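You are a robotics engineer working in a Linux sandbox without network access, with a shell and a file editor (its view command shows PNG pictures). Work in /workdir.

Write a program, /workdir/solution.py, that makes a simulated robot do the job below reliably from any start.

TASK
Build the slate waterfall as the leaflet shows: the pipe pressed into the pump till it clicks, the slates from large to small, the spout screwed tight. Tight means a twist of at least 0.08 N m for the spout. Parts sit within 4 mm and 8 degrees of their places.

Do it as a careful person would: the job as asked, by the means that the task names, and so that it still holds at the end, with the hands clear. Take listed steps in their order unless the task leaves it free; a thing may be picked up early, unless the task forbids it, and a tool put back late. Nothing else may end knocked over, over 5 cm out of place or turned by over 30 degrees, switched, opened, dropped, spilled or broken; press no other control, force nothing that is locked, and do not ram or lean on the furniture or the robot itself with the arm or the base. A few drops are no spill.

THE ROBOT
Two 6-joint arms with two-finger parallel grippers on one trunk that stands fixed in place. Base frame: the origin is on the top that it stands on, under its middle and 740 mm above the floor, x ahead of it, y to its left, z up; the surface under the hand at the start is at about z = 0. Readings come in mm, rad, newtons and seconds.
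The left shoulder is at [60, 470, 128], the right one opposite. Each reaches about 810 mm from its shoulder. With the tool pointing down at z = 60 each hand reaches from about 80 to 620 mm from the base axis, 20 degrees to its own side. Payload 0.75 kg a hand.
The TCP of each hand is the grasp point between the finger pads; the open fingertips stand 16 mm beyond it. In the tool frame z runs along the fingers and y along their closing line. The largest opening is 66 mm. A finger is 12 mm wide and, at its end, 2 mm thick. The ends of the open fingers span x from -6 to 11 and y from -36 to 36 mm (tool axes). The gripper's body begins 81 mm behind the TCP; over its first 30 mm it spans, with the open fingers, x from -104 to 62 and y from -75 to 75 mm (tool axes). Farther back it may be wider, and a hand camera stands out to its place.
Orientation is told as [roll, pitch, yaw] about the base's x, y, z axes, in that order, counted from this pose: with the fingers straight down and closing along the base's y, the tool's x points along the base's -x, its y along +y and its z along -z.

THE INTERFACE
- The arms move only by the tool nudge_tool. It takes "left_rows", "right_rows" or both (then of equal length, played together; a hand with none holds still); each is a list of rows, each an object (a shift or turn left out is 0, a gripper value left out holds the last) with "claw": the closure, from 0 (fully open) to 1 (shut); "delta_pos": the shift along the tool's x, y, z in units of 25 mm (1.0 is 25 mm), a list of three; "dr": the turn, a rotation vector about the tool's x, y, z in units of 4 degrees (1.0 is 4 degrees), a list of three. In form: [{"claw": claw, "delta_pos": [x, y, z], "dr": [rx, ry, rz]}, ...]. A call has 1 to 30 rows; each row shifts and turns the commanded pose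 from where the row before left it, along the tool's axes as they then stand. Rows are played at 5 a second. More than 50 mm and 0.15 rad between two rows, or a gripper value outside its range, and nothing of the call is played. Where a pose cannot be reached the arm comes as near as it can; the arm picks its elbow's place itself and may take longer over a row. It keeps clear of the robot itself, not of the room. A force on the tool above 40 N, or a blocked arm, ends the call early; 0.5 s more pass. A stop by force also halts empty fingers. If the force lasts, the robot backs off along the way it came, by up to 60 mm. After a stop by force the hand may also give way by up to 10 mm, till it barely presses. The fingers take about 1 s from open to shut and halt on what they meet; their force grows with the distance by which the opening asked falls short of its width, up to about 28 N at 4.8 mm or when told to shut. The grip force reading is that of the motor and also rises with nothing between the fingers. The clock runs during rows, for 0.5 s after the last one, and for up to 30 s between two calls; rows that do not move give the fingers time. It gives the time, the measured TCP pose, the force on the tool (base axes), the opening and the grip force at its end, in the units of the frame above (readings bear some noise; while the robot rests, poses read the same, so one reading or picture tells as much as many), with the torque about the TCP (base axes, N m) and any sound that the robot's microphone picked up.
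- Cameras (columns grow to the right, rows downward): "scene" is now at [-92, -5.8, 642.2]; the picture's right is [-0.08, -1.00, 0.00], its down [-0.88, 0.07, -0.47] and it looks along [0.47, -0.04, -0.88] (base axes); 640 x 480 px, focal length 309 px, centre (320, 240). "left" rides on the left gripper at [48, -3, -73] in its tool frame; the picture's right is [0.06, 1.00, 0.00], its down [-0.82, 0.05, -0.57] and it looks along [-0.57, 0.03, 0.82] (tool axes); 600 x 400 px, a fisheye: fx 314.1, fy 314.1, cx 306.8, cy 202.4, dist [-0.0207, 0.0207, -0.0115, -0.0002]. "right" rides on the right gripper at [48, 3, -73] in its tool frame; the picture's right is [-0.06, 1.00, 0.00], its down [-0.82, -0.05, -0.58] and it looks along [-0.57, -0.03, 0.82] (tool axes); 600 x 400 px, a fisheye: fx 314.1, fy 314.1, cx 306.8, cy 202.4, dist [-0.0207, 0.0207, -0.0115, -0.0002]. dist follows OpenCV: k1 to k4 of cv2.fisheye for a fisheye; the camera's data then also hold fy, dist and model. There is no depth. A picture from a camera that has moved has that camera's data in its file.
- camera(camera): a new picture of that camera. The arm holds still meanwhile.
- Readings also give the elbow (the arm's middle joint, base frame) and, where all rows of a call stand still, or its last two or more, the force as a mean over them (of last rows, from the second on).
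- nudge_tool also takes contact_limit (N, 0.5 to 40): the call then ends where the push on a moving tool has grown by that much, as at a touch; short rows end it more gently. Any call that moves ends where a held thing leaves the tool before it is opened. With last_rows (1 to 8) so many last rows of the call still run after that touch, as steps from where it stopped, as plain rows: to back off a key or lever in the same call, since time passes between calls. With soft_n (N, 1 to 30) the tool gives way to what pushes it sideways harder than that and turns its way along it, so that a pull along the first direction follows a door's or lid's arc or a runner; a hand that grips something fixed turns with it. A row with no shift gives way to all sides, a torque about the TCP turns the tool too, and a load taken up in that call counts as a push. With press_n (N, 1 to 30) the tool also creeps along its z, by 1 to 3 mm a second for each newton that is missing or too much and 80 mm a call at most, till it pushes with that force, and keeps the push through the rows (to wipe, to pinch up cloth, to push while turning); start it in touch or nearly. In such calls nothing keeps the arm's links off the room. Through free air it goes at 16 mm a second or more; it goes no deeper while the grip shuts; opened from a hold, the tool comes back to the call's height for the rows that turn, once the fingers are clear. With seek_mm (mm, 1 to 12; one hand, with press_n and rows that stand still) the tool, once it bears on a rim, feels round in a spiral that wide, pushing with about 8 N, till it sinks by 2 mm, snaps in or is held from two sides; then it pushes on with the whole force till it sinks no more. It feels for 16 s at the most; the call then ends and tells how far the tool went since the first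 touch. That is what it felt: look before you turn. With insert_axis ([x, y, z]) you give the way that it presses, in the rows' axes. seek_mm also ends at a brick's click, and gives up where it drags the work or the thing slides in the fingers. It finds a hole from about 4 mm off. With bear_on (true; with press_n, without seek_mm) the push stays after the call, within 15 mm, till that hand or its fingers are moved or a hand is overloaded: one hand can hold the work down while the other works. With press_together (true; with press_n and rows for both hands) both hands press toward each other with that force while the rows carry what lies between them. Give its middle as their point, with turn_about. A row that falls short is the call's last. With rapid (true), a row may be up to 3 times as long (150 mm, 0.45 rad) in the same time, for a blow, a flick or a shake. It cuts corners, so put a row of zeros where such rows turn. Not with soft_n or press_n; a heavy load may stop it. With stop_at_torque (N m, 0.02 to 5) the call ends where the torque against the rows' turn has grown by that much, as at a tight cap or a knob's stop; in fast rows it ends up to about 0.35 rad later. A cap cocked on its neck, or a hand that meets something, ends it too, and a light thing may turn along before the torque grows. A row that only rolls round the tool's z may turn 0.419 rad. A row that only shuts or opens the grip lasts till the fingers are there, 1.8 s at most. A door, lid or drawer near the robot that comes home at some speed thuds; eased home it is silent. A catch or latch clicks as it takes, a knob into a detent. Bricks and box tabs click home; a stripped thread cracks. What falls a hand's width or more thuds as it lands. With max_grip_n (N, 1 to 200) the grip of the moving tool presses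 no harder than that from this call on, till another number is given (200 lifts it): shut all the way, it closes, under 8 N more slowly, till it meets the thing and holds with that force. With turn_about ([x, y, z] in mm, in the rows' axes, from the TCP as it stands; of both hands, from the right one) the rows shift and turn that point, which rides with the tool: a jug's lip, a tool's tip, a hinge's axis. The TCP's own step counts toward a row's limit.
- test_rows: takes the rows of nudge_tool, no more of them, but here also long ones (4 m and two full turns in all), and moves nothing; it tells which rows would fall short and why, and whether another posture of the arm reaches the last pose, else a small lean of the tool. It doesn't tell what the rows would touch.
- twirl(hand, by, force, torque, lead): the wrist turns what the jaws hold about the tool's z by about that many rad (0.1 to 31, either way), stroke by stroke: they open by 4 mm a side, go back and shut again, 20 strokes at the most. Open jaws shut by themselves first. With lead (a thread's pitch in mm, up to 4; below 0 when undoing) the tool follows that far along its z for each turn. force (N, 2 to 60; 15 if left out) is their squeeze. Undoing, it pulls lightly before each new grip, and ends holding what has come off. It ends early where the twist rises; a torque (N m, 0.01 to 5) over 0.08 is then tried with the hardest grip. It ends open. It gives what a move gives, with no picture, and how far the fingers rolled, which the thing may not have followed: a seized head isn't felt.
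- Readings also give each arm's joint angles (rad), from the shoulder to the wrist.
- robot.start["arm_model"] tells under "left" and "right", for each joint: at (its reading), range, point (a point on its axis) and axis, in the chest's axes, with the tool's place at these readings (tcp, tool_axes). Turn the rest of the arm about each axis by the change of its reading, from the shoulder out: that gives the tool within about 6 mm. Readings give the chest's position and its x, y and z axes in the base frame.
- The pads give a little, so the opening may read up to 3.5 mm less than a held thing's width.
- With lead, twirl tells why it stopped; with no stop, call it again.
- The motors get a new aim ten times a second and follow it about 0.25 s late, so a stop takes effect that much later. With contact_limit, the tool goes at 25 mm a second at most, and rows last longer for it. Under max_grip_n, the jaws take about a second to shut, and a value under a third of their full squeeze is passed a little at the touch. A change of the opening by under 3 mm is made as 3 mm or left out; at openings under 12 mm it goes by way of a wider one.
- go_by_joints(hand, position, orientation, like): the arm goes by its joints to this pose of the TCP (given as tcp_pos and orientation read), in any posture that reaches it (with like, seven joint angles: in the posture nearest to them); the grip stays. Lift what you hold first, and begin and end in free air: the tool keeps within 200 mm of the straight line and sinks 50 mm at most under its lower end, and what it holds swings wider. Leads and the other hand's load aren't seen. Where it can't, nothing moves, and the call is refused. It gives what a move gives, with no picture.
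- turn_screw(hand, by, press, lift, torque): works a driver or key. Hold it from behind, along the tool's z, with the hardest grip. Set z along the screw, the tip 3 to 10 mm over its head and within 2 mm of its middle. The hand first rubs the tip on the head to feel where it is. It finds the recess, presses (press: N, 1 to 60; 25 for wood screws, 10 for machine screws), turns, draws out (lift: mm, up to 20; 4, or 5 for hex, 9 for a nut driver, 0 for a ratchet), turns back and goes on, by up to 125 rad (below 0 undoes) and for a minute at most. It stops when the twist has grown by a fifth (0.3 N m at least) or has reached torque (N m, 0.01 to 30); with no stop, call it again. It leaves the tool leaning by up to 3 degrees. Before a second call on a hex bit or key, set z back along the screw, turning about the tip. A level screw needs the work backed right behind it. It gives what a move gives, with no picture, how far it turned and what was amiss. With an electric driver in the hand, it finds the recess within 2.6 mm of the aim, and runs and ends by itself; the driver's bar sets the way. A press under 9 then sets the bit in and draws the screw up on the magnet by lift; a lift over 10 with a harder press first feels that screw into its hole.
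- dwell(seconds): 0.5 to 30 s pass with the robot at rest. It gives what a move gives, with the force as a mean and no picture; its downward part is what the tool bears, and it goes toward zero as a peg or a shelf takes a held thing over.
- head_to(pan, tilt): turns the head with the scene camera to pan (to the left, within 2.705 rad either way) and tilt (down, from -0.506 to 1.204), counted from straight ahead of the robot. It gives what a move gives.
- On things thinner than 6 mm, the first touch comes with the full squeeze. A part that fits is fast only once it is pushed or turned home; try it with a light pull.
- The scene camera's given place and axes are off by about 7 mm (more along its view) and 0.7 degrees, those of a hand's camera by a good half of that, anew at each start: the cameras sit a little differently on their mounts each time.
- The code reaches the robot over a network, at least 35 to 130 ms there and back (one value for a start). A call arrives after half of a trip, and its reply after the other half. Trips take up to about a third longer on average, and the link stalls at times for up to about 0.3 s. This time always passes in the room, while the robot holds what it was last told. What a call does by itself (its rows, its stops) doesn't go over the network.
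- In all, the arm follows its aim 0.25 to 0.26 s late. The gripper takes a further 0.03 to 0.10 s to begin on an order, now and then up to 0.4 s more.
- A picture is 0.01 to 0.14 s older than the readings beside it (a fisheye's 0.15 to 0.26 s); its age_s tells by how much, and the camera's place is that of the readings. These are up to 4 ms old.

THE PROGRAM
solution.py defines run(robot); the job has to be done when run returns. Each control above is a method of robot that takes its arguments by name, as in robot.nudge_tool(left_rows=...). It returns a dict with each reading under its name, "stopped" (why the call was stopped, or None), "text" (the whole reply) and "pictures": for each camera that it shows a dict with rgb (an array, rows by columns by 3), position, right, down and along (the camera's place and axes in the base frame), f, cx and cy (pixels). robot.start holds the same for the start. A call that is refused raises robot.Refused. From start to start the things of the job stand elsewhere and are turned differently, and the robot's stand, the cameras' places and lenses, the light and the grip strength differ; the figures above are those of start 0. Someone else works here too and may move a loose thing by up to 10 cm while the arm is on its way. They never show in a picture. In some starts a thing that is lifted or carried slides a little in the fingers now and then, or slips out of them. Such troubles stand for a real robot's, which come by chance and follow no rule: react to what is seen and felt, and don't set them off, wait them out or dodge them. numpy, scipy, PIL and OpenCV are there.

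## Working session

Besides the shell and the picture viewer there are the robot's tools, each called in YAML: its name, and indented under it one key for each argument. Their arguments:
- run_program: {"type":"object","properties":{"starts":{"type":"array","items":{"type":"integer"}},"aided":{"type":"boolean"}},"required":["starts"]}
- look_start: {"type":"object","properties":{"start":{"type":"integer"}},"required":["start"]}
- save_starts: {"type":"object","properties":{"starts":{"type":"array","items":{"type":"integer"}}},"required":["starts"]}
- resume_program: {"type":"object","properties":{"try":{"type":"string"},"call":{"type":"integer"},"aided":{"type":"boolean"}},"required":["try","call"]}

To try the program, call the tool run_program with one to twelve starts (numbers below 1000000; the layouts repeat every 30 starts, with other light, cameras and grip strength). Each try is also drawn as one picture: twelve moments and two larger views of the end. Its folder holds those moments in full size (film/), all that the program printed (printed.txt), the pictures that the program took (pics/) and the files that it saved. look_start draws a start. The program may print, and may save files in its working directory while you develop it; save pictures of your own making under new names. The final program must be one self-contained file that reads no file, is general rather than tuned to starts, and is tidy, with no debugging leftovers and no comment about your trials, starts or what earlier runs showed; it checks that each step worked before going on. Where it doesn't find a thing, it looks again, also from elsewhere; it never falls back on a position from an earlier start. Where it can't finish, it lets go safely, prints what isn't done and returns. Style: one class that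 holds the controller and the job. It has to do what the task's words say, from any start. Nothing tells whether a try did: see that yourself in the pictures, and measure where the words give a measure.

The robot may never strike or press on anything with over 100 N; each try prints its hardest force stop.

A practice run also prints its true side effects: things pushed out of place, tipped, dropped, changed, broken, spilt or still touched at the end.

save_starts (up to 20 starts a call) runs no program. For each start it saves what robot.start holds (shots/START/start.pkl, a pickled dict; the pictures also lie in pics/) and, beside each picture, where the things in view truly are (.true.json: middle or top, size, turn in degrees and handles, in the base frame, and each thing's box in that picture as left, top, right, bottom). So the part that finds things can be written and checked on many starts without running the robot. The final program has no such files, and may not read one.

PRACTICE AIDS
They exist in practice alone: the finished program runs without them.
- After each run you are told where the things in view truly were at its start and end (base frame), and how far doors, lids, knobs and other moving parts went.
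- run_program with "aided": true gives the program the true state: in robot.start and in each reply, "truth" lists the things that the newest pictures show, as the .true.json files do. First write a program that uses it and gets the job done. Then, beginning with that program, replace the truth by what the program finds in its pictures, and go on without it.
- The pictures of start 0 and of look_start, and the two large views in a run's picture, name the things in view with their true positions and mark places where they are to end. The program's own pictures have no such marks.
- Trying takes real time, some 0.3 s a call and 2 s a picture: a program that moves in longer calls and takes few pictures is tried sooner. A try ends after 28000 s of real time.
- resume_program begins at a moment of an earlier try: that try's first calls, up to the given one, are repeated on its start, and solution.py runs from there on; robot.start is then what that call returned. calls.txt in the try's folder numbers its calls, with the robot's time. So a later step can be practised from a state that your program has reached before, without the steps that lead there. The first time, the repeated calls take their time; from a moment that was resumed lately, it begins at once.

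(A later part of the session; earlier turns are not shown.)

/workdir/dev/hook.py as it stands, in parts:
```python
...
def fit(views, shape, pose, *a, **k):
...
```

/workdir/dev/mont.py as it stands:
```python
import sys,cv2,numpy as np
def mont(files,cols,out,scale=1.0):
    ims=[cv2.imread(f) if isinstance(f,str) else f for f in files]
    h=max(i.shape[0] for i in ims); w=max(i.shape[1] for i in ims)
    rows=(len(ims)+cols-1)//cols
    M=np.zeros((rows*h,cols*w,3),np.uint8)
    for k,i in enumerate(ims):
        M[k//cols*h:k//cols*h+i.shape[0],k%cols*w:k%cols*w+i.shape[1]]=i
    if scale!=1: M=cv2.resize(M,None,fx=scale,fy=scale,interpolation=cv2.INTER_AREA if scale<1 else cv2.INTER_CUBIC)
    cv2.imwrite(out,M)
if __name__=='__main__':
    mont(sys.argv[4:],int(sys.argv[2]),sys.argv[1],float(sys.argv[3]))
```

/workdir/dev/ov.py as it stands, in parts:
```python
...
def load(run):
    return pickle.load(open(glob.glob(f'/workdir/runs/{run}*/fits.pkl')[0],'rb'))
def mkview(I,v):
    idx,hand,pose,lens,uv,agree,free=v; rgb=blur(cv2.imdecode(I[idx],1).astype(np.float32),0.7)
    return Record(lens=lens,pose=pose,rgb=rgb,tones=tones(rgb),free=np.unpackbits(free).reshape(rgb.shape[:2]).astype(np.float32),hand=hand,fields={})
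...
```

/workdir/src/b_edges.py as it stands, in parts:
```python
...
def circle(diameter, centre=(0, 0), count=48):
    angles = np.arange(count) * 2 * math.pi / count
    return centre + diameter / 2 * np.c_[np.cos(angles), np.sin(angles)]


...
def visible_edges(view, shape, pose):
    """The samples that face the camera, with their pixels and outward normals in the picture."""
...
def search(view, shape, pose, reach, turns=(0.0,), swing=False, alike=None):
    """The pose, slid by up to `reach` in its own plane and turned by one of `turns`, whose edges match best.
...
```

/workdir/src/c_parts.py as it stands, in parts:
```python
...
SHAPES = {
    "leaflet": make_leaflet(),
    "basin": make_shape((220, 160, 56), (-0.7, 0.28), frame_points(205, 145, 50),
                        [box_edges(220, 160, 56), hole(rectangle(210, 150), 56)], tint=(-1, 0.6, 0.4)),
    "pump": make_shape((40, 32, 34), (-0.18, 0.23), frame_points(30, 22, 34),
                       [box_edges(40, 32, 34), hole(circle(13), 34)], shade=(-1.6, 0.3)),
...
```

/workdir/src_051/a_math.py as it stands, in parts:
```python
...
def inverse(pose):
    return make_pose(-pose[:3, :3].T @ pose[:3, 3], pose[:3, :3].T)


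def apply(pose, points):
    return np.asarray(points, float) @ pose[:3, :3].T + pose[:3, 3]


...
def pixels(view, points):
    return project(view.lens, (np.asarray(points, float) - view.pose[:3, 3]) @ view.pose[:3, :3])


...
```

```bash
cd /workdir; python3 - <<'E'
import glob,re,collections
D=collections.defaultdict(list)
for f in sorted(glob.glob('runs/0[45]*/log.txt')):
    kind=None
    for l in open(f):
        m=re.search(r'======== (.*)',l)
        if m: kind=m[1]
        m=re.search(r'enter -> (\w+) after (\d+) steps',l)
        if m: D[kind].append((f.split('/')[1],m[1][0],int(m[2])))
for k,v in D.items(): print(k,len(v),sorted(x[2] for x in v))
print(D['pipe'])
E
```

```text
pump 28 [3, 4, 4, 4, 4, 4, 4, 4, 4, 4, 4, 4, 4, 4, 4, 4, 4, 4, 4, 4, 4, 4, 4, 4, 5, 5, 5, 5]
jacket 25 [4, 4, 4, 4, 4, 4, 4, 4, 4, 4, 4, 4, 4, 4, 4, 4, 4, 5, 5, 7, 7, 8, 8, 10, 13]
pipe 36 [4, 4, 4, 4, 4, 4, 4, 4, 4, 4, 4, 4, 4, 4, 4, 4, 4, 4, 4, 4, 4, 5, 5, 5, 5, 5, 7, 8, 10, 10, 13, 13, 14, 51, 67, 76]
deck 25 [3, 3, 3, 3, 3, 4, 4, 4, 4, 4, 4, 4, 4, 4, 4, 4, 4, 4, 4, 4, 4, 5, 5, 5, 5]
cup 53 [3, 3, 3, 3, 4, 4, 4, 4, 4, 4, 4, 4, 4, 4, 4, 4, 4, 4, 4, 4, 4, 4, 4, 4, 4, 4, 4, 4, 4, 4, 4, 4, 4, 4, 4, 4, 4, 4, 4, 4, 4, 5, 5, 5, 5, 5, 5, 5, 5, 5, 6, 7, 11]
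largest slate 18 [3, 3, 3, 3, 4, 4, 4, 4, 4, 4, 4, 4, 5, 5, 5, 7, 8, 10]
spacer 76 [3, 3, 3, 3, 3, 4, 4, 4, 4, 4, 4, 4, 4, 4, 4, 4, 4, 4, 4, 4, 4, 4, 4, 4, 4, 4, 4, 4, 4, 4, 4, 4, 4, 4, 4, 4, 4, 4, 4, 4, 4, 4, 4, 5, 5, 5, 5, 5, 5, 5, 5, 5, 5, 5, 5, 5, 5, 5, 5, 5, 5, 5, 5, 5, 5, 5, 5, 6, 6, 7, 7, 8, 8, 11, 13, 14]
large slate 19 [3, 4, 4, 4, 4, 4, 4, 4, 4, 4, 4, 4, 5, 5, 5, 5, 5, 5, 7]
middle slate 18 [3, 4, 4, 4, 4, 4, 4, 4, 4, 4, 5, 5, 5, 5, 5, 5, 5, 7]
small slate 17 [3, 4, 4, 4, 4, 4, 4, 4, 4, 4, 4, 4, 4, 5, 5, 5, 11]
smallest slate 19 [3, 3, 4, 4, 4, 4, 4, 4, 4, 4, 4, 4, 4, 5, 5, 5, 7, 7, 13]
spout 34 [3, 3, 3, 3, 3, 4, 4, 4, 4, 4, 4, 5, 7, 7, 10, 17, 29, 44, 51, 56, 90, 90, 90, 90, 90, 90, 90, 90, 91, 91, 91, 92, 92, 93]
[('040_start60', 'T', 8), ('040_start62', 'T', 5), ('040_start62', 'T', 5), ('040_start62', 'T', 5), ('040_start64', 'T', 14), ('040_start64', 'T', 5), ('040_start65', 'T', 5), ('042_start61', 'T', 4), ('042_start74', 'T', 4), ('042_start79', 'T', 10), ('042_start81', 'T', 13), ('049_start118', 'T', 7), ('049_start97', 'T', 4), ('049_start98', 'T', 4), ('051_start126', 'T', 13), ('051_start127', 'T', 4), ('051_start129', 'T', 4), ('051_start129', 'T', 4), ('051_start129', 'T', 76), ('051_start129', 'T', 4), ('051_start129', 'T', 4), ('051_start129', 'T', 4), ('051_start129', 'T', 4), ('051_start129', 'T', 4), ('051_start135', 'T', 4), ('051_start137', 'T', 4), ('051_start149', 'T', 4), ('053_start150', 'T', 4), ('053_start152', 'T', 4), ('053_start153', 'T', 10), ('053_start154', 'T', 67), ('053_start155', 'T', 4), ('053_start165', 'T', 51), ('053_start165', 'T', 4), ('053_start165', 'T', 4), ('053_start179', 'T', 4)]
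```

```bash
cd /workdir; cat src/b_edges.py src/d_find.py
```

```text
# ---------------------------------------------------------------- fitting the edges of a part to pictures
# A shape has a table of edge samples: point, tangent, the normals of the two faces that meet there,
# and how rough the edge is. Round parts also list the pieces of their profile (radius and height
# at both ends), whose flanks depend on the viewpoint.

def circle(diameter, centre=(0, 0), count=48):
    angles = np.arange(count) * 2 * math.pi / count
    return centre + diameter / 2 * np.c_[np.cos(angles), np.sin(angles)]


def rectangle(length, width):
    return np.array([(1, -1), (1, 1), (-1, 1), (-1, -1)]) * (length / 2, width / 2)


def oval(length, width):
    unit = circle(2, count=64)
    return np.sign(unit) * np.abs(unit) ** (2 / 3) * (length / 2, width / 2)


def loop(outline, z, face=1, rough=0.0):
    """Samples along an outline that runs anticlockwise round solid matter, or clockwise round a hole.
    It bounds a top (`face` 1) or an underside (-1)."""
    ring = np.vstack([outline, outline[:1]])
    along = np.r_[0, np.cumsum(norm(np.diff(ring, axis=0)))]
    count = int(4 * math.sqrt(along[-1]))
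    at = (np.arange(count) + 0.5) / count * along[-1]

    def point(s):
        return np.c_[np.interp(s, along, ring[:, 0]), np.interp(s, along, ring[:, 1]), np.full(count, z)]

    tangents = point(at + 0.3) - point(at - 0.3)
    tangents /= norm(tangents)[:, None]
    return np.c_[point(at), tangents, np.cross(tangents, UP), np.tile(np.r_[face * UP, rough], (count, 1))]


def hole(outline, z):
    return loop(outline[::-1], z)


def box_edges(length, width, height):
    outline = rectangle(length, width)
    corners = [[x, y, z, 0, 0, 1, np.sign(x), 0, 0, 0, np.sign(y), 0, 0]
               for x, y in outline for z in np.linspace(0, height, 10)[2:-1]]
    return np.vstack([loop(outline, height), loop(outline, 0, -1, rough=1.0)[::2], corners])


def flanks(profile, eye, rough):
    """Samples along the outline of a round part as it is seen from `eye` (in its own frame)."""
    rows = []
    heading, distance = math.atan2(eye[1], eye[0]), norm(eye[:2]) + 1e-6
    for r0, z0, r1, z1 in profile:
        slope = (r1 - r0) / (z1 - z0)
        cosine = (r0 + slope * (eye[2] - z0)) / distance
        for side in (-1, 1) if abs(cosine) < 0.7 and distance * (z1 - z0) > 3 * abs(eye[2] - z0) else ():
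            angle = heading + side * math.acos(cosine)
            outward = np.array([math.cos(angle), math.sin(angle), 0])
            tangent = (outward * slope + UP) / math.hypot(slope, 1)
            for z in np.linspace(z0, z1, int(2 * math.sqrt(z1 - z0)) + 2)[1:-1]:
                rows.append(np.r_[outward * (r0 + slope * (z - z0)) + z * UP, tangent, outward, 0, 0, 0, rough])
    return np.array(rows).reshape(-1, 13)


def visible_edges(view, shape, pose):
    """The samples that face the camera, with their pixels and outward normals in the picture."""
    eye = apply(inverse(pose), view.pose[:3, 3])
    table = np.vstack([shape.edges, flanks(shape.profile, eye, shape.rough), *(shape.details if norm(eye) < 330 else ())])
    sight = eye - table[:, :3]
    sight /= norm(sight)[:, None]
    toward = np.c_[(sight * table[:, 6:9]).sum(1), (sight * table[:, 9:12]).sum(1)]
    crease = (toward.min(1) > 0.05) & (table[:, 11] == 1)
    shown = crease | (toward.max(1) > 0.05) & (toward.min(1) < 0) | ~table[:, 9:12].any(1)
    table, crease = table[shown], crease[shown]
    uv, ahead, outward = pixels(view, apply(pose, table[:, :3] + 0.2 * np.stack([0 * table[:, :3], table[:, 3:6],
                                                                               table[:, 6:9]])))
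    normals = (ahead - uv)[:, ::-1] * (1, -1) / (norm(ahead - uv)[:, None] + 1e-9)
    normals *= np.where(((outward - uv) * normals).sum(1) < 0, -1, 1)[:, None]
    return Record(points=table[:, :3], uv=uv, normals=normals, crease=crease,
                  outer=(table[:, :2] * table[:, 6:8]).sum(1) > 0,
                  slack=np.hypot(1, table[:, 12] * view.lens.fx / norm(eye - table[:, :3])))


def edge_field(view, sigma):
    """Direction (as a doubled angle) and distinctness (0 to 1) of the colour edges at one scale."""
    if sigma not in view.fields:
        image = blur(view.tones * np.float32([1, 0.8, 0.8]), sigma)
        du, dv = (cv2.Sobel(image, cv2.CV_32F, *order) / 8 for order in ((1, 0), (0, 1)))
        uu, vv, uv = (du * du).sum(2), (dv * dv).sum(2), (du * dv).sum(2)
        view.fields[sigma] = np.dstack([uu - vv, 2 * uv]) / (uu + vv + (0.06 / (sigma + 0.7)) ** 2)[..., None]
    return view.fields[sigma] * view.free[..., None]


def search(view, shape, pose, reach, turns=(0.0,), swing=False, alike=None):
    """The pose, slid by up to `reach` in its own plane and turned by one of `turns`, whose edges match best.
    With `swing` it is swung about the camera instead, as when the camera's aim is in doubt.
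    The colour counts too if `alike` tells for each pixel how well it has the shape's."""
    middle = apply(pose, shape.middle * UP)
    eye = make_pose(view.pose[:3, 3], facing(middle - view.pose[:3, 3]))
    distance = norm(middle - eye[:3, 3])

    def moved(x, y, angle):
        if swing:
            return eye @ make_pose(rotation=from_rotvec([x / distance, y / distance, angle])) @ inverse(eye) @ pose
        return pose @ upright(x, y, 0, angle)

    def on_grid(points, angle):
        here, *slid = (pixels(view, apply(moved(*axis, angle), points)) for axis in ((0, 0), (1, 0), (0, 1)))
        return here + np.tensordot(grid, slid - here, 1)

    pixel = distance / view.lens.fx
    for stride, sigma, span in ((2 * pixel, 1.3, reach), (0.7 * pixel, 0.4, 3 * pixel)):
        steps = np.arange(-math.ceil(span / stride), math.ceil(span / stride) + 1) * stride
        grid = np.stack(np.meshgrid(steps, steps), -1).reshape(-1, 2)
        grid = grid[norm(grid) <= span + stride / 2]
        field, best = edge_field(view, sigma), (-2.0, pose)
        for angle in turns:
            edges = visible_edges(view, shape, moved(0, 0, angle))
            doubled = np.c_[edges.normals[:, 0] ** 2 - edges.normals[:, 1] ** 2, 2 * edges.normals.prod(1)]
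            scores = (sample(field, on_grid(edges.points, angle)) * doubled).sum((1, 2)) / (len(doubled) + 1)
            if alike is not None:
                scores += 0.3 * sample(alike, on_grid(shape.patch, angle)).mean(1)
            if scores.max() > best[0]:
                best = (scores.max(), moved(*grid[scores.argmax()], angle))
        pose = best[1]
        turns = np.array([-0.5, -0.25, 0, 0.25, 0.5]) * (turns[1] - turns[0]) if len(turns) > 1 else (0.0,)
    return pose


def foliage(view):
    return (view.tones[..., 1] < -0.08) & (view.tones[..., 2] < -0.3)


def match_edges(view, shape, pose, reach, screens):
    """Looks up to `reach` pixels across each sample for an edge. Brightness has to drop across a crease,
    and the shape's tint, if it has one, across its outline. `screens` are boxes that may hide samples."""
    edges = visible_edges(view, shape, pose)
    widest = reach + edges.slack.max(initial=1) - 1
    offsets = np.arange(-math.ceil(widest) - 1.5, widest + 2, 0.5)
    lines = edges.uv[:, None] + offsets[:, None] * edges.normals[:, None]
    free = view.free * ~foliage(view) if shape.leafy else view.free
    seen = sample(free, lines[:, np.abs(offsets) <= 2.5]).min(1) > 0.99
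    seen &= ~screened(view.pose[:3, 3], apply(pose, edges.points), screens)
    along = edges.normals[:, None, ::-1] * (1, -1)
    colours = sum(sample(view.rgb, lines + side * along) for side in (-1, 0, 1)) / 3
    drop = (colours[:, :-2] - colours[:, 2:]) / (colours.mean((1, 2))[:, None, None] + 25)
    strength = np.where(edges.crease[:, None] & shape.matt, drop.mean(2), norm(drop) / 1.7)
    if shape.tint is not None:
        strength = np.where((edges.outer & ~edges.crease)[:, None], drop @ shape.tint, strength)
    strength = strength * (sample(free, lines[:, 1:-1]) > 0.99)
    before, middle, after, offsets = strength[:, :-2], strength[:, 1:-1], strength[:, 2:], offsets[2:-2]
    share = offsets / (reach + edges.slack[:, None] - 1)
    peaks = np.where((middle > before) & (middle >= after) & (np.abs(share) <= 1), np.maximum(middle, 0), 0)
    best = np.arange(len(peaks)), (np.sqrt(peaks) * np.exp(-0.7 * share ** 2)).argmax(1)
    offset = offsets[best[1]] + np.clip(0.25 * (after - before)[best] / ((2 * middle - before - after)[best] + 1e-9),
                                        -0.5, 0.5)
    return Record(view=view, points=edges.points[seen], uv=(edges.uv + offset[:, None] * edges.normals)[seen],
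                  normals=(edges.normals / edges.slack[:, None])[seen],
                  weight=np.clip((peaks[best] - 0.015) / 0.06, 0, 1)[seen], total=max(len(seen), 1))


def fit(views, shape, pose, spread, reaches=(3, 2, 2), screens=()):
    """Moves a pose till the shape's edges lie on those in the views. `spread` tells how far it is expected
    to shift along, and to turn about, the shape's axes at its middle; zero fixes that freedom.
    The result's support is the share of the unhidden samples that found their edge."""
    centre = upright(0, 0, shape.middle)
    free = np.flatnonzero(spread)
    spread = np.asarray(spread, float)[free]

    def moved(change):
        full = np.zeros(6)
        full[free] = change * spread
        return pose @ centre @ make_pose(full[:3], from_rotvec(full[3:])) @ inverse(centre)

    def misfit(change):
        there = moved(change)
        return np.concatenate([((pixels(m.view, apply(there, m.points)) - m.uv) * m.normals).sum(1) for m in matches])

    change = np.zeros(len(free))
    for reach in reaches:
        matches = [match_edges(view, shape, moved(change), reach, screens) for view in views]
        strength = np.concatenate([m.weight for m in matches])
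        errors = misfit(change)
        slopes = np.stack([(misfit(change + 1e-3 * axis) - errors) * 1e3 for axis in np.eye(len(free))], 1)
        step = np.zeros(len(free))
        for width in np.linspace(reach, max(0.3 * reach, 0.8), 4):
            weights = strength / (1 + ((errors + slopes @ step) / width) ** 2) ** 2 / max(1.0, width) ** 2
            normal = slopes.T @ (slopes * weights[:, None]) + np.eye(len(free))
            step = -np.linalg.solve(normal, slopes.T @ (weights * errors) + change)
        change = change + step
    agree = np.minimum(strength * 2, 1) * (np.abs(misfit(change)) < 1.0)
    for match, part in zip(matches, np.split(agree, np.cumsum([len(m.weight) for m in matches])[:-1])):
        match.agree = part
    return Record(pose=moved(change), support=agree.sum() / (len(agree) + 2), matches=matches,
                  seen=len(agree) / sum(m.total for m in matches))


def hide(view, corners, margin=3):
    """Marks the convex body with these corners as hiding what lies behind it."""
    corners = np.asarray(corners, float)
    share = np.linspace(0, 1, 7)[:, None, None, None]
    points = apply(inverse(view.pose), (corners[:, None] * share + corners * (1 - share)).reshape(-1, 3))
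    points = points[points[:, 2] > 0.15 * norm(points)]
    if len(points):
        outline = cv2.convexHull(np.int32(np.round(project(view.lens, points))))
        cv2.fillConvexPoly(view.free, outline, 0)
        cv2.polylines(view.free, [outline], True, 0, 2 * margin + 1)


def prism(outline, bottom, top):
    return np.vstack([np.c_[outline, np.full(len(outline), z)] for z in (bottom, top)])


# ---------------------------------------------------------------- finding parts on the table

TABLE = np.array([(-20.0, -660.0), (700.0, 780.0)])


def table_grid(spacing, corners=TABLE):
    steps = [np.arange(low, high, spacing) for low, high in np.transpose(corners)]
    return level(np.stack(np.meshgrid(*steps), -1).reshape(-1, 2), 0)


def beside_table(view):
    """The picture's tones less those of the bare table."""
    uv = pixels(view, table_grid(8, [(-40, -600), (650, 650)]))
    seen = sample(view.tones, uv)[sample(view.free, uv) > 0.99]
    tan = seen[(seen[:, 1] > 0.05) & (seen[:, 2] < -0.03)]
    return view.tones - (np.median(tan, 0) if len(tan) > 20 else (4.8, 0.2, -0.3)).astype(np.float32)


def likeness(contrast, shape):
    """For each pixel, how well (0 to 1) it has the shape's colour."""
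    best = np.zeros(contrast.shape[:2], np.float32)
    for colour in shape.colours:
        strength = float(norm(colour))
        along = contrast[..., 1:] @ colour / strength ** 2
        across = contrast[..., 1:] @ (colour[::-1] * np.float32([1, -1])) / strength
        hue = np.exp(-(across / (0.04 + 0.22 * strength * np.clip(along, 0.5, 1.5))) ** 2)
        best = np.maximum(best, np.clip(np.minimum(2 * along - 0.4, 5 - 2 * along), 0, 1) * hue)
    return best * ((contrast[..., 0] > shape.shade[0]) & (contrast[..., 0] < shape.shade[1]))


def colour_share(view, alike, points):
    """The mean likeness over the unhidden points (the last axis but one); little in view counts against it."""
    uv = pixels(view, points)
    shown = sample(view.free, uv)
    return (sample(alike, uv) * shown).sum(-1) / np.maximum(shown.sum(-1), 0.5 * shown.shape[-1])


def slide_spread(shape, shift=4.0, swivel=0.08):
    return [shift, shift, 0, 0, 0, 0 if shape.round else swivel]


def detect(view, kind, corners=TABLE, most=8):
    """Places where a part of this kind may stand, each with a score of its colour and its edges."""
    shape, base = SHAPES[kind], upright(0, 0, 5 if kind == "pipe" else 0)
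    alike = likeness(beside_table(view), shape)
    spacing = np.clip(shape.size[1] / 5, 4, 16)
    grid = table_grid(spacing, corners)
    grid = grid[sample(cv2.dilate(blur(alike * view.free, 1), np.ones((9, 9))),
                       pixels(view, grid + shape.patch[0] * (1 if kind == "leaflet" else UP))) > 0.15]
    yaws = [0] if shape.round else np.radians([-8, 0, 8] if kind == "leaflet" else np.arange(0, 180, 15))
    response = np.array([colour_share(view, alike, grid[:, None] + apply(upright(0, 0, 0, yaw), shape.patch)) -
                         colour_share(view, alike, grid[:, None] + apply(upright(0, 0, 0, yaw), shape.fringe)) * 0.6
                         for yaw in yaws])
    best, found = response.max(0, initial=0), []
    while len(found) < most and best.max(initial=0) > 0.2:
        at = best.argmax()
        best[norm(grid - grid[at]) < max(0.6 * shape.size[1], 20)] = 0
        pose = upright(*grid[at], yaws[response[:, at].argmax()]) @ base
        turns = (0,) if shape.round else np.radians(np.arange(-12, 13, 4))
        pose = search(view, shape, pose, 6 + 1.5 * spacing, turns, alike=alike)
        result = fit([view], shape, pose, slide_spread(shape))
        found.append(Record(kind=kind, pose=result.pose, score=rate(view, kind, result, alike)))
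    return sorted(found, key=lambda thing: -thing.score)


def rate(view, kind, result, alike):
    """How well (0 to 1) a fitted part agrees with the picture in edges and colour."""
    shape = SHAPES[kind]
    colour = colour_share(view, alike, apply(result.pose, shape.patch))
    colour -= 0.5 * colour_share(view, alike, apply(result.pose, shape.fringe))
    edges = result.support * min(1, 0.5 + result.seen * 0.7) * (1.2 if shape.leafy and view.hand else 1)
    return edges * np.clip((0.6 if view.hand else 0.35) + colour, 0, 1)


def stand_support(view, pipe_pose):
    """How well the pipe's stand shows under a pipe."""
    shape = SHAPES["stand"]
    pose = search(view, shape, upright(*pipe_pose[:2, 3]), 8, np.radians(np.arange(0, 90, 10)))
    return fit([view], shape, pose, slide_spread(shape)).support


def gather(views, kind, corners=TABLE):
    """Candidates from several views, each scored by all of the views that show its place."""
    found = [(view, hint) for view in views for hint in detect(view, kind, corners)]
    for view, hint in found if kind == "pipe" else ():
        hint.score *= 0.4 + 0.6 * stand_support(view, hint.pose)
    hints = []
    for _, hint in sorted(found, key=lambda pair: -pair[1].score):
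        if all(apart(hint, other) > 20 for other in hints):
            scores = [max([other.score for source, other in found if source is view and apart(hint, other) <= 20],
                          default=0.2) for view in views if sample(view.free, pixels(view, hint.pose[:3, 3])) > 0.99]
            hints.append(Record(kind=kind, pose=hint.pose, score=(hint.score + np.mean(scores or [0.2])) / 2))
    return hints


def apart(thing, other):
    return norm(thing.pose[:2, 3] - other.pose[:2, 3])


def overlap(thing, other):
    """Whether the middle of one thing lies within, or right at, the other."""
    return any((np.abs(apply(inverse(a.pose), b.pose[:3, 3])[:2]) < np.array(SHAPES[a.kind].size[:2]) / 2 + 5).all()
               for a, b in ((thing, other), (other, thing)))


def clutter(view):
    """For each pixel, how unlike (0 to 1) the bare table it is, in the light or in a shadow."""
    contrast = beside_table(view)
    tinted = np.hypot(contrast[..., 1], contrast[..., 2]) / 0.1 - 1
    return np.clip(np.maximum(tinted, np.abs(contrast[..., 0] + 0.2) / 0.2 - 2.5), 0, 1) * view.free
```

```bash
cd /workdir/dev; python3 ov.py 054_start165 7 10 14 16 16f 7f; grep -h -B8 -A3 "enter -> True after \(67\|76\)" ../runs/053_start154/log.txt ../runs/051_start129/log.txt | cut -c1-500
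```

```text
 497 check_hold -> #132 sup 0.90 moved [-0.  -0.6  2.8] [-0.2  0.   0. ] at (279.4 241.6 102.4 y75.0 t0.6) w10.2
 497 pick -> width 10.2
 497 place left
 505 check_hold -> #133 sup 0.89 moved [ 0. -0. -0.] [-0. -0. -0.] at (332.8 -49.8 98.8 y-30.7 t0.1) w10.2
 508 check_hold -> #134 sup 0.84 moved [ 0. -0.  0.] [-0.  0. -0.] at (332.7 -48.9 68.1 y-30.7 t0.2) w10.2
 508 fit#135 check_guide basin sup 0.98 seen 0.43 n94 moved [-0.4  0.4  0.2] [0. 0. 0.]
 508 fit#136 check_guide pump sup 0.96 seen 0.47 n46 moved [-0.2  0.  -0.2] [ 0.   0.  -0.1]
 513 lower -> 64:-1.2,-0.4,-0.9|2 58:0.3,1.2,-0.5|1 53:0.1,0.7,-1.0|2 49:-0.3,0.7,-1.5|2 46:-1.2,2.0,-2.9|-1
 571 enter -> True after 67 steps: 40:-0.2,-0.2,2.2|2 47:0.4,-0.5,0.1|-3 44:-0.5,0.4,-0.7|2 40:0.2,-0.6,2.0|2 47:-0.3,-0.0,-0.9|-2 44:-0.2,-0.5,0.9|1 40:-0.1,-0.3,2.0|4 47:0.3,0.3,0.1|-4 44:-0.1,-0.2,-0.4|1 40:-0.8,-0.4,1.9|3 47:-0.8,0.2,-0.6|-2 44:-1.0,0.1,0.1|2 40:0.1,0.5,0.0|2 37:0.5,0.2,0.1|2
 572 lower -> CONTACT 28:-1.3,0.2,1.8|5 25:-0.7,-0.5,3.8|9
 572 insert -> True rel (-0.4 -0.7 3.0 y0.1 t0.2)
 592 measure -> pipe seen True #160 sup 0.85 rel (0.5 -0.0 25.9 y-30.9 t3.7)
--
 373 enter -> True after 4 steps: 45:-0.2,1.1,-2.2|-2 42:-0.8,1.0,-0.5|-0 38:-0.9,-0.4,-0.4|0 36:-0.4,-0.9,0.8|1
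 374 lower -> CONTACT 28:3.3,-1.6,7.6|7
 375 check_hold -> #109 sup 0.87 moved [0. 0. 0.] [0. 0. 0.] at (305.1 46.6 35.8 y4.3 t1.1) w10.9
 375 insert -> False rel (3.7 -2.0 9.8 y0.0 t1.1)
 380 check_hold -> #119 sup 0.90 moved [-3.4 -0.1  1. ] [-0.1  4.5  0. ] at (297.3 49.0 68.1 y4.6 t4.7) w10.9
 380 fit#120 check_guide basin sup 0.94 seen 0.44 n96 moved [-1.  1. -0.] [0.  0.  0.1]
 380 fit#121 check_guide pump sup 0.86 seen 0.12 n12 moved [ 0.2 -0.2  0. ] [-0.  0.  0.]
 385 lower -> 64:-2.8,-1.6,-3.9|1 58:-1.2,-0.5,-1.3|1 53:-1.1,-0.7,0.1|1 49:0.2,0.2,-0.6|1 46:-0.0,0.3,-0.3|1
 444 enter -> True after 76 steps: 43:0.0,-1.5,-0.3|-3 40:0.0,-0.7,-2.0|2 36:-0.1,-0.1,0.4|2 33:3.6,0.3,2.0|6 31:3.5,0.6,4.5|4 43:0.2,0.9,1.3|-2 40:-0.4,-1.6,1.2|1 36:-0.4,1.0,-0.6|3 33:0.3,0.3,1.5|4 31:2.4,-0.5,3.8|7 43:-0.6,-1.6,0.4|-4 40:-0.1,-1.1,0.2|2 36:0.3,1.4,-1.4|3 33:0.6,0.8,1.0|4
 445 lower -> CONTACT 28:2.5,0.3,4.3|5
 446 check_hold -> #125 sup 0.90 moved [0. 0. 0.] [0. 0. 0.] at (304.2 48.7 32.0 y4.4 t0.6) w10.9
 446 insert -> False rel (3.0 0.1 6.0 y0.2 t0.6)
```

View /workdir/view/a.png

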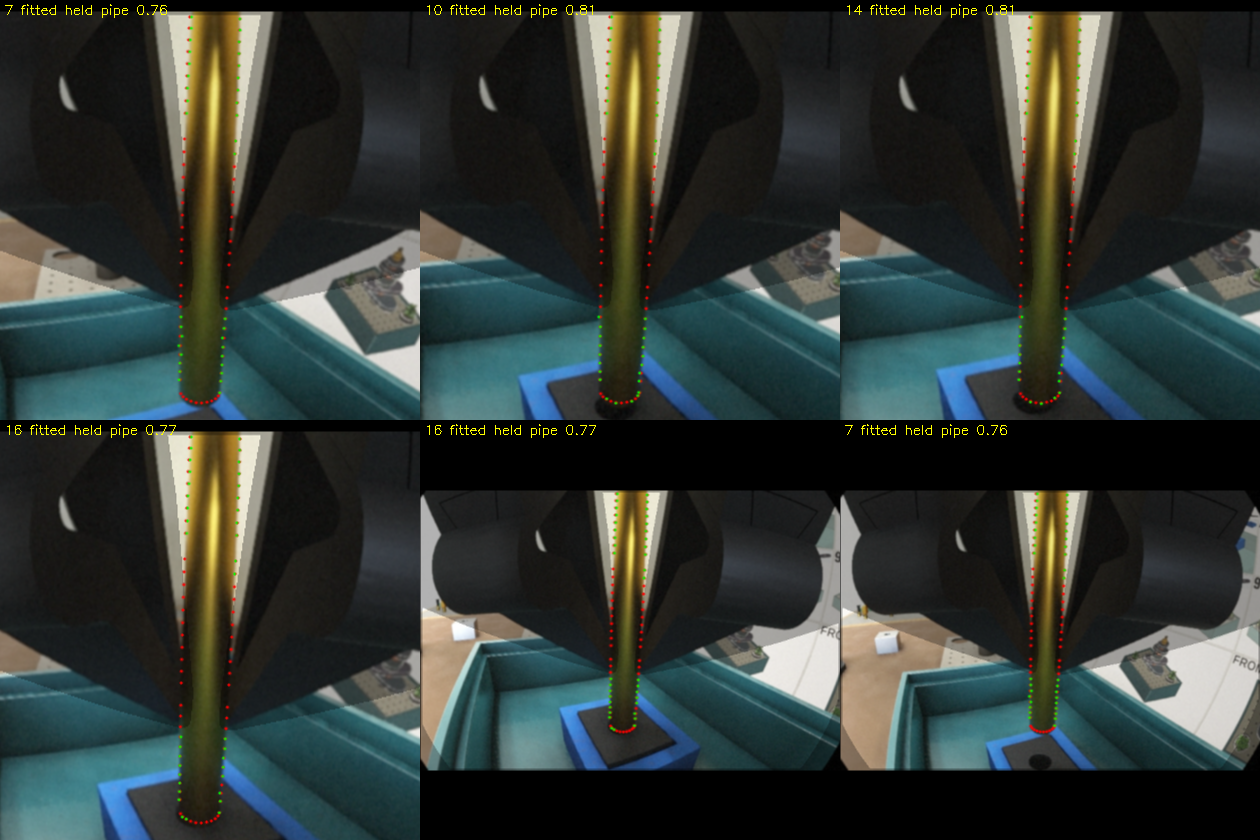

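```bash
cd /workdir/dev; cat lib.py | head -30; cat > t1.py <<'E'
from ov import *
F,I=load('054_start165')
ims=[]
for n in (7,10,12,14,16):
    f=F[n]; V=mkview(I,f['views'][0])
    for spread in ([0,2,2,0.03,0,0],[2,2,0,0.03,0.0,0]):
        r=fit([V],SHAPES['held pipe'],f['pose'],spread,(6,4,3,2,2))
        m=r.matches[0]; foot=m.points[:,2]<2.5
        print(n,spread,(inverse(f['pose'])@r.pose)[:3,3].round(2),'sup %.2f foot %.2f of %d'%(r.support,m.agree[foot].mean(),foot.sum()), m.weight[foot].round(1))
    uv=pixels(V,apply(f['pose'],np.array([0,0,2.]))).astype(int)
    c=V.rgb[max(uv[1]-30,0):uv[1]+30,uv[0]-35:uv[0]+35,::-1]
    c=cv2.resize(np.uint8(np.clip(c*2.2,0,255)),(420,360),interpolation=cv2.INTER_CUBIC)
    e=visible_edges(V,SHAPES['held pipe'],r.pose).uv
    for p in e: cv2.circle(c,(int((p[0]-uv[0]+35+.5)*6),int((p[1]-max(uv[1]-30,0)+.5)*6)),1,(0,0,255),-1)
    ims.append(np.ascontiguousarray(c[::-1,::-1]))
mont(ims,3,'/workdir/view/a.png')
E
python3 t1.py
```

```text
import glob,pickle,sys
sys.path.insert(0,'/workdir/dev')
from mont import mont
for _f in sorted(glob.glob('/workdir/src/[a-z]_*.py')): exec(compile(open(_f).read(),_f,'exec'))
np.set_printoptions(precision=2,suppress=True,linewidth=170)
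def truth_of(L):
    T={}
    for l in L:
        for t in l.get('truth',[]): T[(t['name'],tuple(t['centre']))]=t
    return list(T.values())
def tpose(t): return upright(t['centre'][0],t['centre'][1],t['foot_top_z'][0],math.radians(t['yaw']))
def draw(view,items,scale=1,crop=None):
    im=cv2.resize(np.uint8(np.clip(view.rgb[:,:,::-1]*(0.6+0.4*view.free[...,None]),0,255)),None,fx=scale,fy=scale,interpolation=cv2.INTER_CUBIC)
    for shape,pose,col in items:
        for u,v in visible_edges(view,shape,pose)[1]:
            if abs(u)<2000 and abs(v)<2000: cv2.circle(im,(int(((u+.5)*scale-.5)*16),int(((v+.5)*scale-.5)*16)),10,col,-1,cv2.LINE_AA,4)
    if crop is not None:
        c,r=crop; im=cv2.getRectSubPix(im,(int(2*r*scale),int(2*r*scale)),(float(c[0]*scale),float(c[1]*scale)))
    return np.ascontiguousarray(im[::-1,::-1]) if view.lens.dist is not None else im
def read_pose(r,h):
    return make_pose(r[h+'_tcp_pos'],Rotation.from_euler('xyz',r[h+'_orientation']).as_matrix()@TOOL_DOWN)
def handview(l,mounts={}):
    h=list(l['pictures'])[0]; v=make_view(l['pictures'][h]); r=l['read']; P=read_pose(r,h)
    v.hand=h; v.mount=inverse(P)@v.pose; v.nominal=v.pose.copy()
    qj=np.delete(np.array(r[h+'_joint angles']),2)*JOINT_SIGN[h]
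    c=[backward(h,P,f) for f in(False,True)]; v.q=min(c,key=lambda q:norm(q-qj)) if c[0] is not None else qj; v.qj=qj; v.width=r[h+'_grip_width']
    return v
def setcal(v,cal): v.pose=make_pose(*true_tool(v.hand,v.q,cal))@true_mount(v.mount,cal); return v
KIND={'waterfall basin':'basin','cordless pump':'pump','filter jacket':'jacket','basin deck':'deck','riser pipe':'pipe','plant cup':'cup'}
def kind(n): return KIND.get(n,n)
7 [0, 2, 2, 0.03, 0, 0] [ 0.    0.1  -1.56] sup 0.96 foot 1.00 of 11 [1. 1. 1. 1. 1. 1. 1. 1. 1. 1. 1.]
7 [2, 2, 0, 0.03, 0.0, 0] [-1.58  0.08  0.  ] sup 0.96 foot 1.00 of 11 [1. 1. 1. 1. 1. 1. 1. 1. 1. 1. 1.]
10 [0, 2, 2, 0.03, 0, 0] [ 0.    0.11 -1.74] sup 0.94 foot 0.89 of 11 [0.6 0.6 1.  1.  1.  1.  1.  0.4 0.2 0.3 0.5]
10 [2, 2, 0, 0.03, 0.0, 0] [-1.74  0.05  0.  ] sup 0.88 foot 0.66 of 11 [0.6 0.7 0.9 1.  1.  1.  1.  0.5 0.4 0.2 0.7]
12 [0, 2, 2, 0.03, 0, 0] [ 0.    0.12 -1.8 ] sup 0.89 foot 0.70 of 11 [0.  1.  0.9 0.3 1.  1.  1.  0.5 0.6 0.5 0.7]
12 [2, 2, 0, 0.03, 0.0, 0] [-1.13  0.06  0.  ] sup 0.86 foot 0.56 of 11 [0.9 0.8 1.  0.6 0.2 1.  1.  0.2 0.7 0.4 0.8]
14 [0, 2, 2, 0.03, 0, 0] [ 0.    0.11 -1.68] sup 0.90 foot 0.74 of 11 [1.  0.7 0.8 0.8 1.  1.  0.7 0.2 0.4 0.3 0.9]
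14 [2, 2, 0, 0.03, 0.0, 0] [-1.63  0.06  0.  ] sup 0.88 foot 0.73 of 11 [1.  0.9 0.8 0.8 1.  1.  0.7 0.2 0.3 0.3 0.9]
16 [0, 2, 2, 0.03, 0, 0] [ 0.    0.15 -2.12] sup 0.94 foot 0.91 of 11 [1.  1.  1.  1.  1.  1.  0.8 0.9 0.9 0.6 0.8]
16 [2, 2, 0, 0.03, 0.0, 0] [-2.28  0.07  0.  ] sup 0.90 foot 0.91 of 11 [1.  1.  1.  1.  1.  1.  0.9 0.9 0.9 0.5 0.8]
```

View /workdir/view/a.png

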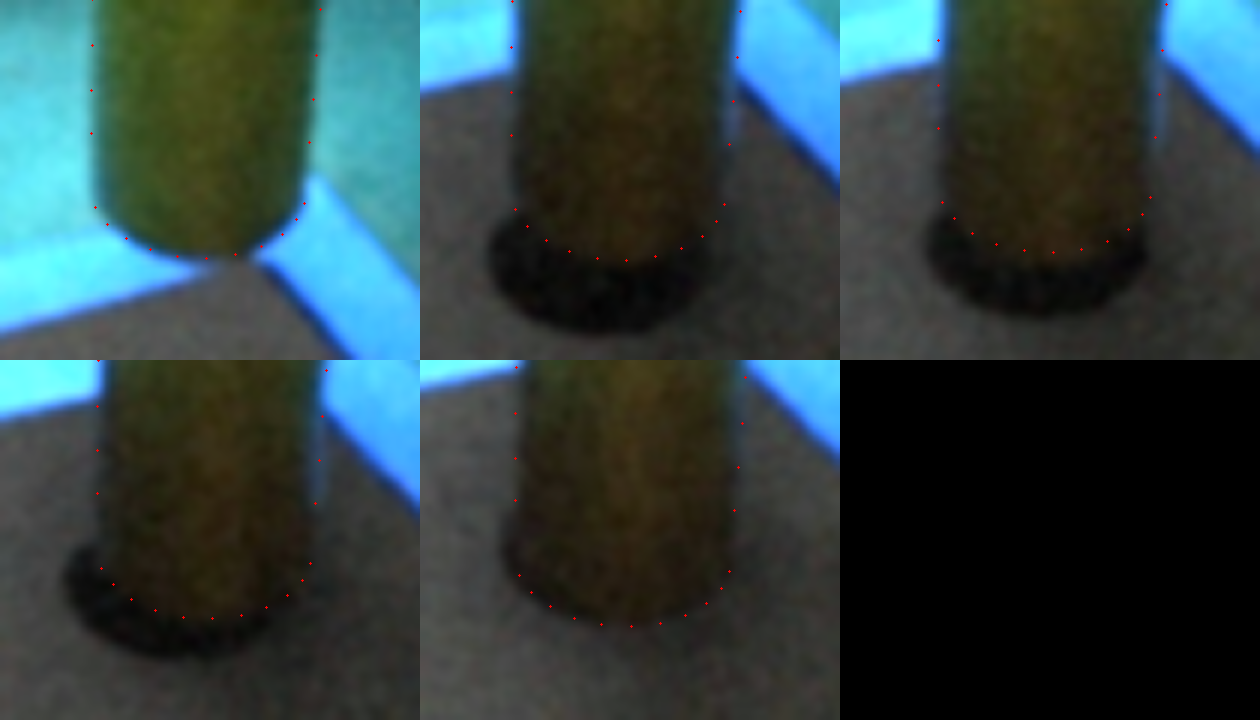

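```bash
cd /workdir; sed -n '/======== pipe/,$p' runs/053_start159/log.txt | cut -c1-330 | head -60; head -1 runs/053_start159/log.txt; cat src/f_space.py | sed -n 1,104p
```

```text
 301 install ======== pipe
 307 confirm -> True left pipe (230.7 418.0 5.0 y0.0 t0.0) 1.53 #77 true riser pipe [222.0, 423.0, 84.0] y-101
 307 pick pipe left lean 41 w 12 cost 6.3 from (230.7 418.0 5.0 y90.0 t0.0) to (301.4 49.5 27.2 y3.7 t0.0)
 322 fit#78 approach pipe sup 0.59 seen 0.93 n84 moved [-3.2 -2.  -0.7] [-0.6  1.9  0. ]
 322 TROUBLE in pick the pipe isn't where it was
 322 recover 
 324 install ======== pipe
 329 confirm -> False left pipe (230.7 418.0 5.0 y0.0 t0.0) 1.53 #79 true riser pipe [222.0, 423.0, 84.0] y-101
 343 survey -> leaflets [array([473. ,  51.3]), array([ 456.9, -830.2]), array([295.4, 962.9])] deck(396,432)1.87 smallest(113,85)0.97 middle(100,-255)0.96 small(590,-293)0.96 largest(284,-195)0.96 large(417,-366)0.95 spacer(199,-329)0.90 spacer(213,-114)0.88 spout(170,-238)0.86 spacer(359,-122)0.79 spacer(271,-292)0.71 cup(461,
 351 confirm -> False left pipe (216.1 424.1 5.0 y0.0 t0.0) 0.68 #80 true riser pipe [222.0, 423.0, 84.0] y-101
 358 confirm -> False left pipe (200.9 406.4 5.0 y0.0 t0.0) 0.46 #81
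 430 calibrated right [0.28, 0.32, 0.25, 0.28, 0.35, 0.29, 0.25, 0.33, 0.3] [ 0.5 -0.4  0.1 -0.6 -2.1  1.3] [-5.5  0.1  1.3]
 533 TROUBLE in fetch no pipe was found
 533 recover 
 535 install ======== pipe
 546 survey -> leaflets [array([473. ,  51.3]), array([ 456.9, -830.2]), array([295.4, 962.9])] deck(396,432)1.87 smallest(120,86)0.97 middle(100,-255)0.96 largest(284,-195)0.96 small(590,-293)0.96 large(417,-366)0.95 spacer(199,-329)0.90 spacer(213,-114)0.88 spout(170,-238)0.86 spacer(272,-292)0.82 spacer(359,-122)0.79 cup(461,
 555 confirm -> False left pipe (214.5 422.9 5.0 y0.0 t0.0) 0.61 #120 true riser pipe [222.0, 423.0, 84.0] y-101
 580 confirm -> False left pipe (231.7 418.6 5.0 y0.0 t0.0) 0.79 #121 true riser pipe [222.0, 423.0, 84.0] y-101
 687 TROUBLE in fetch no pipe was found
 687 recover 
 689 install ======== pipe
 700 survey -> leaflets [array([473. ,  51.3]), array([ 456.9, -830.2]), array([295.4, 962.9])] deck(396,432)1.87 smallest(120,86)0.97 largest(284,-195)0.96 middle(100,-255)0.96 small(590,-293)0.96 large(417,-366)0.95 spacer(199,-329)0.90 spacer(213,-114)0.88 spout(170,-238)0.86 spacer(272,-292)0.82 spacer(359,-122)0.79 cup(461,
 711 confirm -> False left pipe (215.7 424.4 5.0 y0.0 t0.0) 0.58 #122 true riser pipe [222.0, 423.0, 84.0] y-101
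 718 confirm -> False left pipe (226.2 423.5 5.0 y0.0 t0.0) 0.54 #123 true riser pipe [222.0, 423.0, 84.0] y-101
 845 TROUBLE in fetch no pipe was found
 845 recover 
 847 install ======== pipe
 858 survey -> leaflets [array([473. ,  51.3]), array([ 456.9, -830.2]), array([295.4, 962.9])] deck(396,432)1.87 smallest(120,86)0.97 largest(284,-195)0.96 middle(100,-255)0.96 small(590,-293)0.96 large(417,-366)0.95 spacer(199,-329)0.90 spacer(213,-114)0.88 spout(170,-238)0.86 spacer(272,-292)0.82 spacer(359,-122)0.79 cup(461,
 866 confirm -> False left pipe (220.0 427.0 5.0 y0.0 t0.0) 0.61 #124 true riser pipe [222.0, 423.0, 84.0] y-101
 891 confirm -> True left pipe (225.6 423.3 5.0 y0.0 t0.0) 1.61 #126 true riser pipe [222.0, 423.0, 84.0] y-101
 891 plan_relay -> None
 891 pick pipe left lean 41 w 12 cost 11.1 from (225.6 423.3 5.0 y90.0 t0.0) to (301.4 49.5 27.2 y3.7 t0.0)
 906 fit#127 approach pipe sup 0.44 seen 0.92 n82 moved [ 1.4 -3.9 -0. ] [-1.6 -0.3  0. ]
 906 TROUBLE in pick the pipe isn't where it was
 906 recover 
 908 install ======== pipe
 919 confirm -> True left pipe (230.9 417.2 5.0 y0.0 t0.0) 1.73 #129 true riser pipe [222.0, 423.0, 84.0] y-101
 919 plan_relay -> None
 919 pick pipe left lean 41 w 12 cost 11.0 from (230.9 417.2 5.0 y90.0 t0.0) to (301.4 49.5 27.2 y3.7 t0.0)
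 932 fit#130 approach pipe sup 0.65 seen 0.93 n85 moved [-3.6  1.  -0.6] [0.2 1.8 0. ]
 932 TROUBLE in pick the pipe isn't where it was
 932 recover 
 935 install ======== pipe
 950 confirm -> False left pipe (230.9 417.2 5.0 y0.0 t0.0) 1.73 #131 true riser pipe [222.0, 423.0, 84.0] y-101
 968 survey -> leaflets [array([473. ,  51.3]), array([ 456.9, -830.2]), array([295.4, 962.9])] deck(396,432)1.91 smallest(120,86)0.97 largest(284,-195)0.96 small(605,-286)0.96 middle(100,-255)0.96 large(417,-366)0.95 spacer(199,-329)0.90 spacer(213,-114)0.88 spout(170,-238)0.86 spacer(272,-292)0.82 spacer(359,-122)0.79 cup(461,
 977 confirm -> False left pipe (213.7 421.6 5.0 y0.0 t0.0) 0.68 #132 true riser pipe [222.0, 423.0, 84.0] y-101
 981 confirm -> False left pipe (230.1 433.3 5.0 y0.0 t0.0) 0.49 #133 true riser pipe [222.0, 423.0, 84.0] y-101
1108 TROUBLE in fetch no pipe was found
1108 recover 
  18 survey -> leaflets [array([473. ,  51.3]), array([ 456.9, -830.2]), array([295.4, 962.9])] smallest(113,85)0.97 jacket(196,363)0.97 middle(100,-255)0.96 small(590,-293)0.96 deck(399,443)0.96 largest(284,-195)0.96 large(417,-366)0.95 spacer(199,-329)0.89 spacer(213,-114)0.88 spout(170,-238)0.86 pump(319,307)0.85 spacer(271,-292)0.70 cup(461,-294)0.68 spacer(359,-122)0.67 pipe(213,421)0.59 cup(120,-36)0.54
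# ---------------------------------------------------------------- free space
# The arms are rows of balls (x, y, z, radius); everything else is a box or a cylinder, rounded by some radius.

FINGER_BALLS = np.array([(-3.5, 1, 14, 2), (3.5, 1, 14, 2), (0, 2, 6, 6), (0, 4, -6, 8), (0, 7, -22, 12),
                         (0, 10, -42, 17), (0, 12, -62, 22)], float)
HAND_BALLS = np.array([(1, y, -102, 25) for y in (-54, -27, 0, 27, 54)] +
                      [(51, 0, -78, 16), (38, 0, -100, 14), (-30, 0, -107, 25), (-56, 0, -116, 26), (-80, 0, -125, 28), (-48, 0, -145, 22),
                       (0, 0, -145, 34), (0, 0, -195, 38)], float)


def make_box(pose, size, rounding=0.0, cylinder=False):
    """A box, or the cylinder within it, that stands on the origin of `pose`."""
    return Record(frame=inverse(pose @ upright(0, 0, size[2] / 2)), half=np.array(size) / 2 - rounding,
                  rounding=rounding, cylinder=cylinder)


def make_post(x, y, diameter, top, bottom=0.0, rounding=0.0):
    return make_box(upright(x, y, bottom), (diameter, diameter, top - bottom), rounding, True)


def hand_balls(opening):
    finger = FINGER_BALLS + (0, opening / 2, 0, 0)
    return np.vstack([finger, finger * (1, -1, 1, 1), HAND_BALLS])


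def arm_balls(hand, q, balls):
    """The balls of a whole arm (hand's `balls` first) for a stack of true joint vectors."""
    elbow, wrist, tcp, axes = chain(hand, np.atleast_2d(q))
    forearm = wrist[:, None] + (elbow - wrist)[:, None] * np.linspace(0.15, 1, 6)[:, None]
    centres = np.concatenate([tcp[:, None] + np.einsum("nij,kj->nki", axes, balls[:, :3]), forearm], 1)
    return centres, np.r_[balls[:, 3], [38] * 6]


def gaps(centres, radii, boxes):
    """For each ball, its distance from the nearest box."""
    least = np.full(centres.shape[:-1], 1e3)
    for box in boxes:
        local = np.abs(apply(box.frame, centres))
        if box.cylinder:
            local[..., 0], local[..., 1] = norm(local[..., :2]), 0
        beyond = local - box.half
        least = np.minimum(least, norm(np.maximum(beyond, 0)) + np.minimum(beyond.max(-1), 0) - box.rounding)
    return least - radii


def screened(eye, points, boxes):
    """For each point, whether a box stands between it and the eye."""
    hidden = np.zeros(len(points), bool)
    for box in boxes:
        half = (box.half + 0.8 * box.rounding) * ((0.9, 0.9, 1) if box.cylinder else 1) - 0.5
        start, way = apply(box.frame, eye), (points - eye) @ box.frame[:3, :3].T + 1e-9
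        near, far = np.sort([(-half - start) / way, (half - start) / way], axis=0)
        hidden |= np.maximum(near.max(1), 0) < np.minimum(far.min(1), 1)
    return hidden


def boxes_of(thing, in_stand=False):
    kind, pose, size = thing.kind, thing.pose, SHAPES[thing.kind].size
    if kind == "basin":
        return [make_box(pose @ upright(x, y), (length, width, 56)) for side in (-1, 1)
                for x, y, length, width in ((107.5 * side, 0, 5, 160), (0, 77.5 * side, 220, 5))]
    if kind == "deck":
        return [make_box(pose, (208, 148, 6)), make_box(pose, (28, 28, 21), cylinder=True)]
    if kind == "leaflet":
        return [make_box(pose @ make_pose(rotation=turn(1, math.radians(30))) @ upright(75, 0), (150, 428, 310))]
    stand = [make_post(*pose[:2, 3], 62, 30)] if kind == "stand" or kind == "pipe" and in_stand else []
    rounding = 0.2 * min(size) * (kind in ("cup", "spout", *SLATES))
    return stand if kind == "stand" else [make_box(pose, size, rounding, SHAPES[kind].round), *stand]


def balls_of(kind, pose):
    """Points all over a part, as balls without a radius."""
    size = np.array(SHAPES[kind].size, float)
    steps = [np.linspace(0, side, int(side // 30) + 2) for side in size]
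    points = np.stack(np.meshgrid(*steps), -1).reshape(-1, 3) - size * (0.5, 0.5, 0)
    return np.c_[apply(pose, points), np.zeros(len(points))]


FINGER_CORNERS = np.array([(-1, 0, 16), (8, 0, 16), (8, 2.5, 16), (-17, 3, -35), (29, 1, -52), (31, 28, -55),
                           (-22, 7, -81), (31, 40, -75)], float)
FIXTURES = [make_box(upright(0, 0), (96, 96, 50), 20), make_post(0, 0, 70, 90), make_post(-110, 0, 140, 720, 540),
            make_box(make_pose((0, 0, 65), turn(1, -0.23)), (46, 46, 560), 18),
            *(make_post(*SHOULDER[hand][:2], *size) for hand in HANDS for size in ((210, 10), (130, 150)))]
# The robot refuses to come this near to its own shoulders, give or take some 12 mm.
SHOULDER_GUARDS = [make_post(*SHOULDER[hand][:2], *size, -50) for hand in HANDS for size in ((230, 90), (110, 180))]


def wall_behind(leaflet_pose):
    return make_box(leaflet_pose @ upright(285, 0), (200, 3000, 1500))


def hide_robot(view, arms):
    """Marks what the robot itself hides in a view."""
    hide(view, prism(circle(98, count=12), 0, 45), 1)
    cube = prism(rectangle(1.6, 1.6), -0.8, 0.8)
    for hand, arm in arms.items():
        hide(view, prism(circle(190, SHOULDER[hand][:2] - (12, 0), 8), 0, 15), 1)
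        hide(view, prism(circle(120, SHOULDER[hand][:2], 8), 0, 100), 1)
        if hand != view.hand:
            q = arm.q + joint_errors(arm.q, arm.calibration)
            (centres,), radii = arm_balls(hand, q, hand_balls(arm.opening))
            hide(view, np.vstack([end + 30 * cube for end in (SHOULDER[hand], chain(hand, q)[0])]))
            for centre, radius in zip(centres, radii):
                hide(view, centre + (radius + 5) * cube)
```

```bash
cd /workdir; grep -n -B3 -A3 "REPLY" runs/053_start159/log.txt | cut -c1-400 | tail -40; ls runs/053_start159 | head -30; grep -n "stopped\|force" runs/053_start159/calls.txt | head
```

```text
23- 167 install ======== jacket
24- 174 confirm -> True left jacket (196.0 349.4 0.0 y175.6 t0.0) 1.96 #56 true filter jacket [190.0, 352.0, 13.0] y-4
25- 174 pick jacket left lean 24 w 50 cost 6.3 from (196.0 349.4 0.0 y175.6 t0.0) to (301.8 49.4 12.0 y-26.2 t0.0)
26: 186 REPLY nudge_tool stopped in row 7 (left hand): the force on the tool passed its limit at 42 N (the readings are from after the stop); the commanded pose is now the measured one ['stops so far: 1, the hardest at 42 N']
27- 186 TROUBLE in pick the left arm was stopped: stopped in row 7 (left hand): the force on the tool passed its limit at 42 N (the readings are from after the stop); the commanded pose is now the measured one
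28- 186 recover 
29- 192 install ======== jacket
30- 202 confirm -> True left jacket (196.1 349.4 0.0 y175.6 t0.0) 1.96 #59 true filter jacket [190.0, 352.0, 13.0] y-4
31- 202 pick jacket left lean 24 w 50 cost 6.9 from (196.1 349.4 0.0 y175.6 t0.0) to (301.8 49.4 12.0 y-26.2 t0.0)
32: 214 REPLY nudge_tool stopped in row 7 (left hand): the force on the tool passed its limit at 42 N (the readings are from after the stop); the commanded pose is now the measured one ['stops so far: 2, the hardest at 42 N']
33- 214 TROUBLE in pick the left arm was stopped: stopped in row 7 (left hand): the force on the tool passed its limit at 42 N (the readings are from after the stop); the commanded pose is now the measured one
34- 214 recover 
35- 219 install ======== jacket
calls.txt
ck_00_47.pkl
ck_01_96.pkl
ck_02_248.pkl
film
film.png
fits.pkl
log.txt
pics
printed.txt
solution.py
steps.pkl
```

```bash
cd /workdir/dev; python3 ov.py 053_start159 77f 79f 120f 121f 126f 129f
```

```text
(no output)
```

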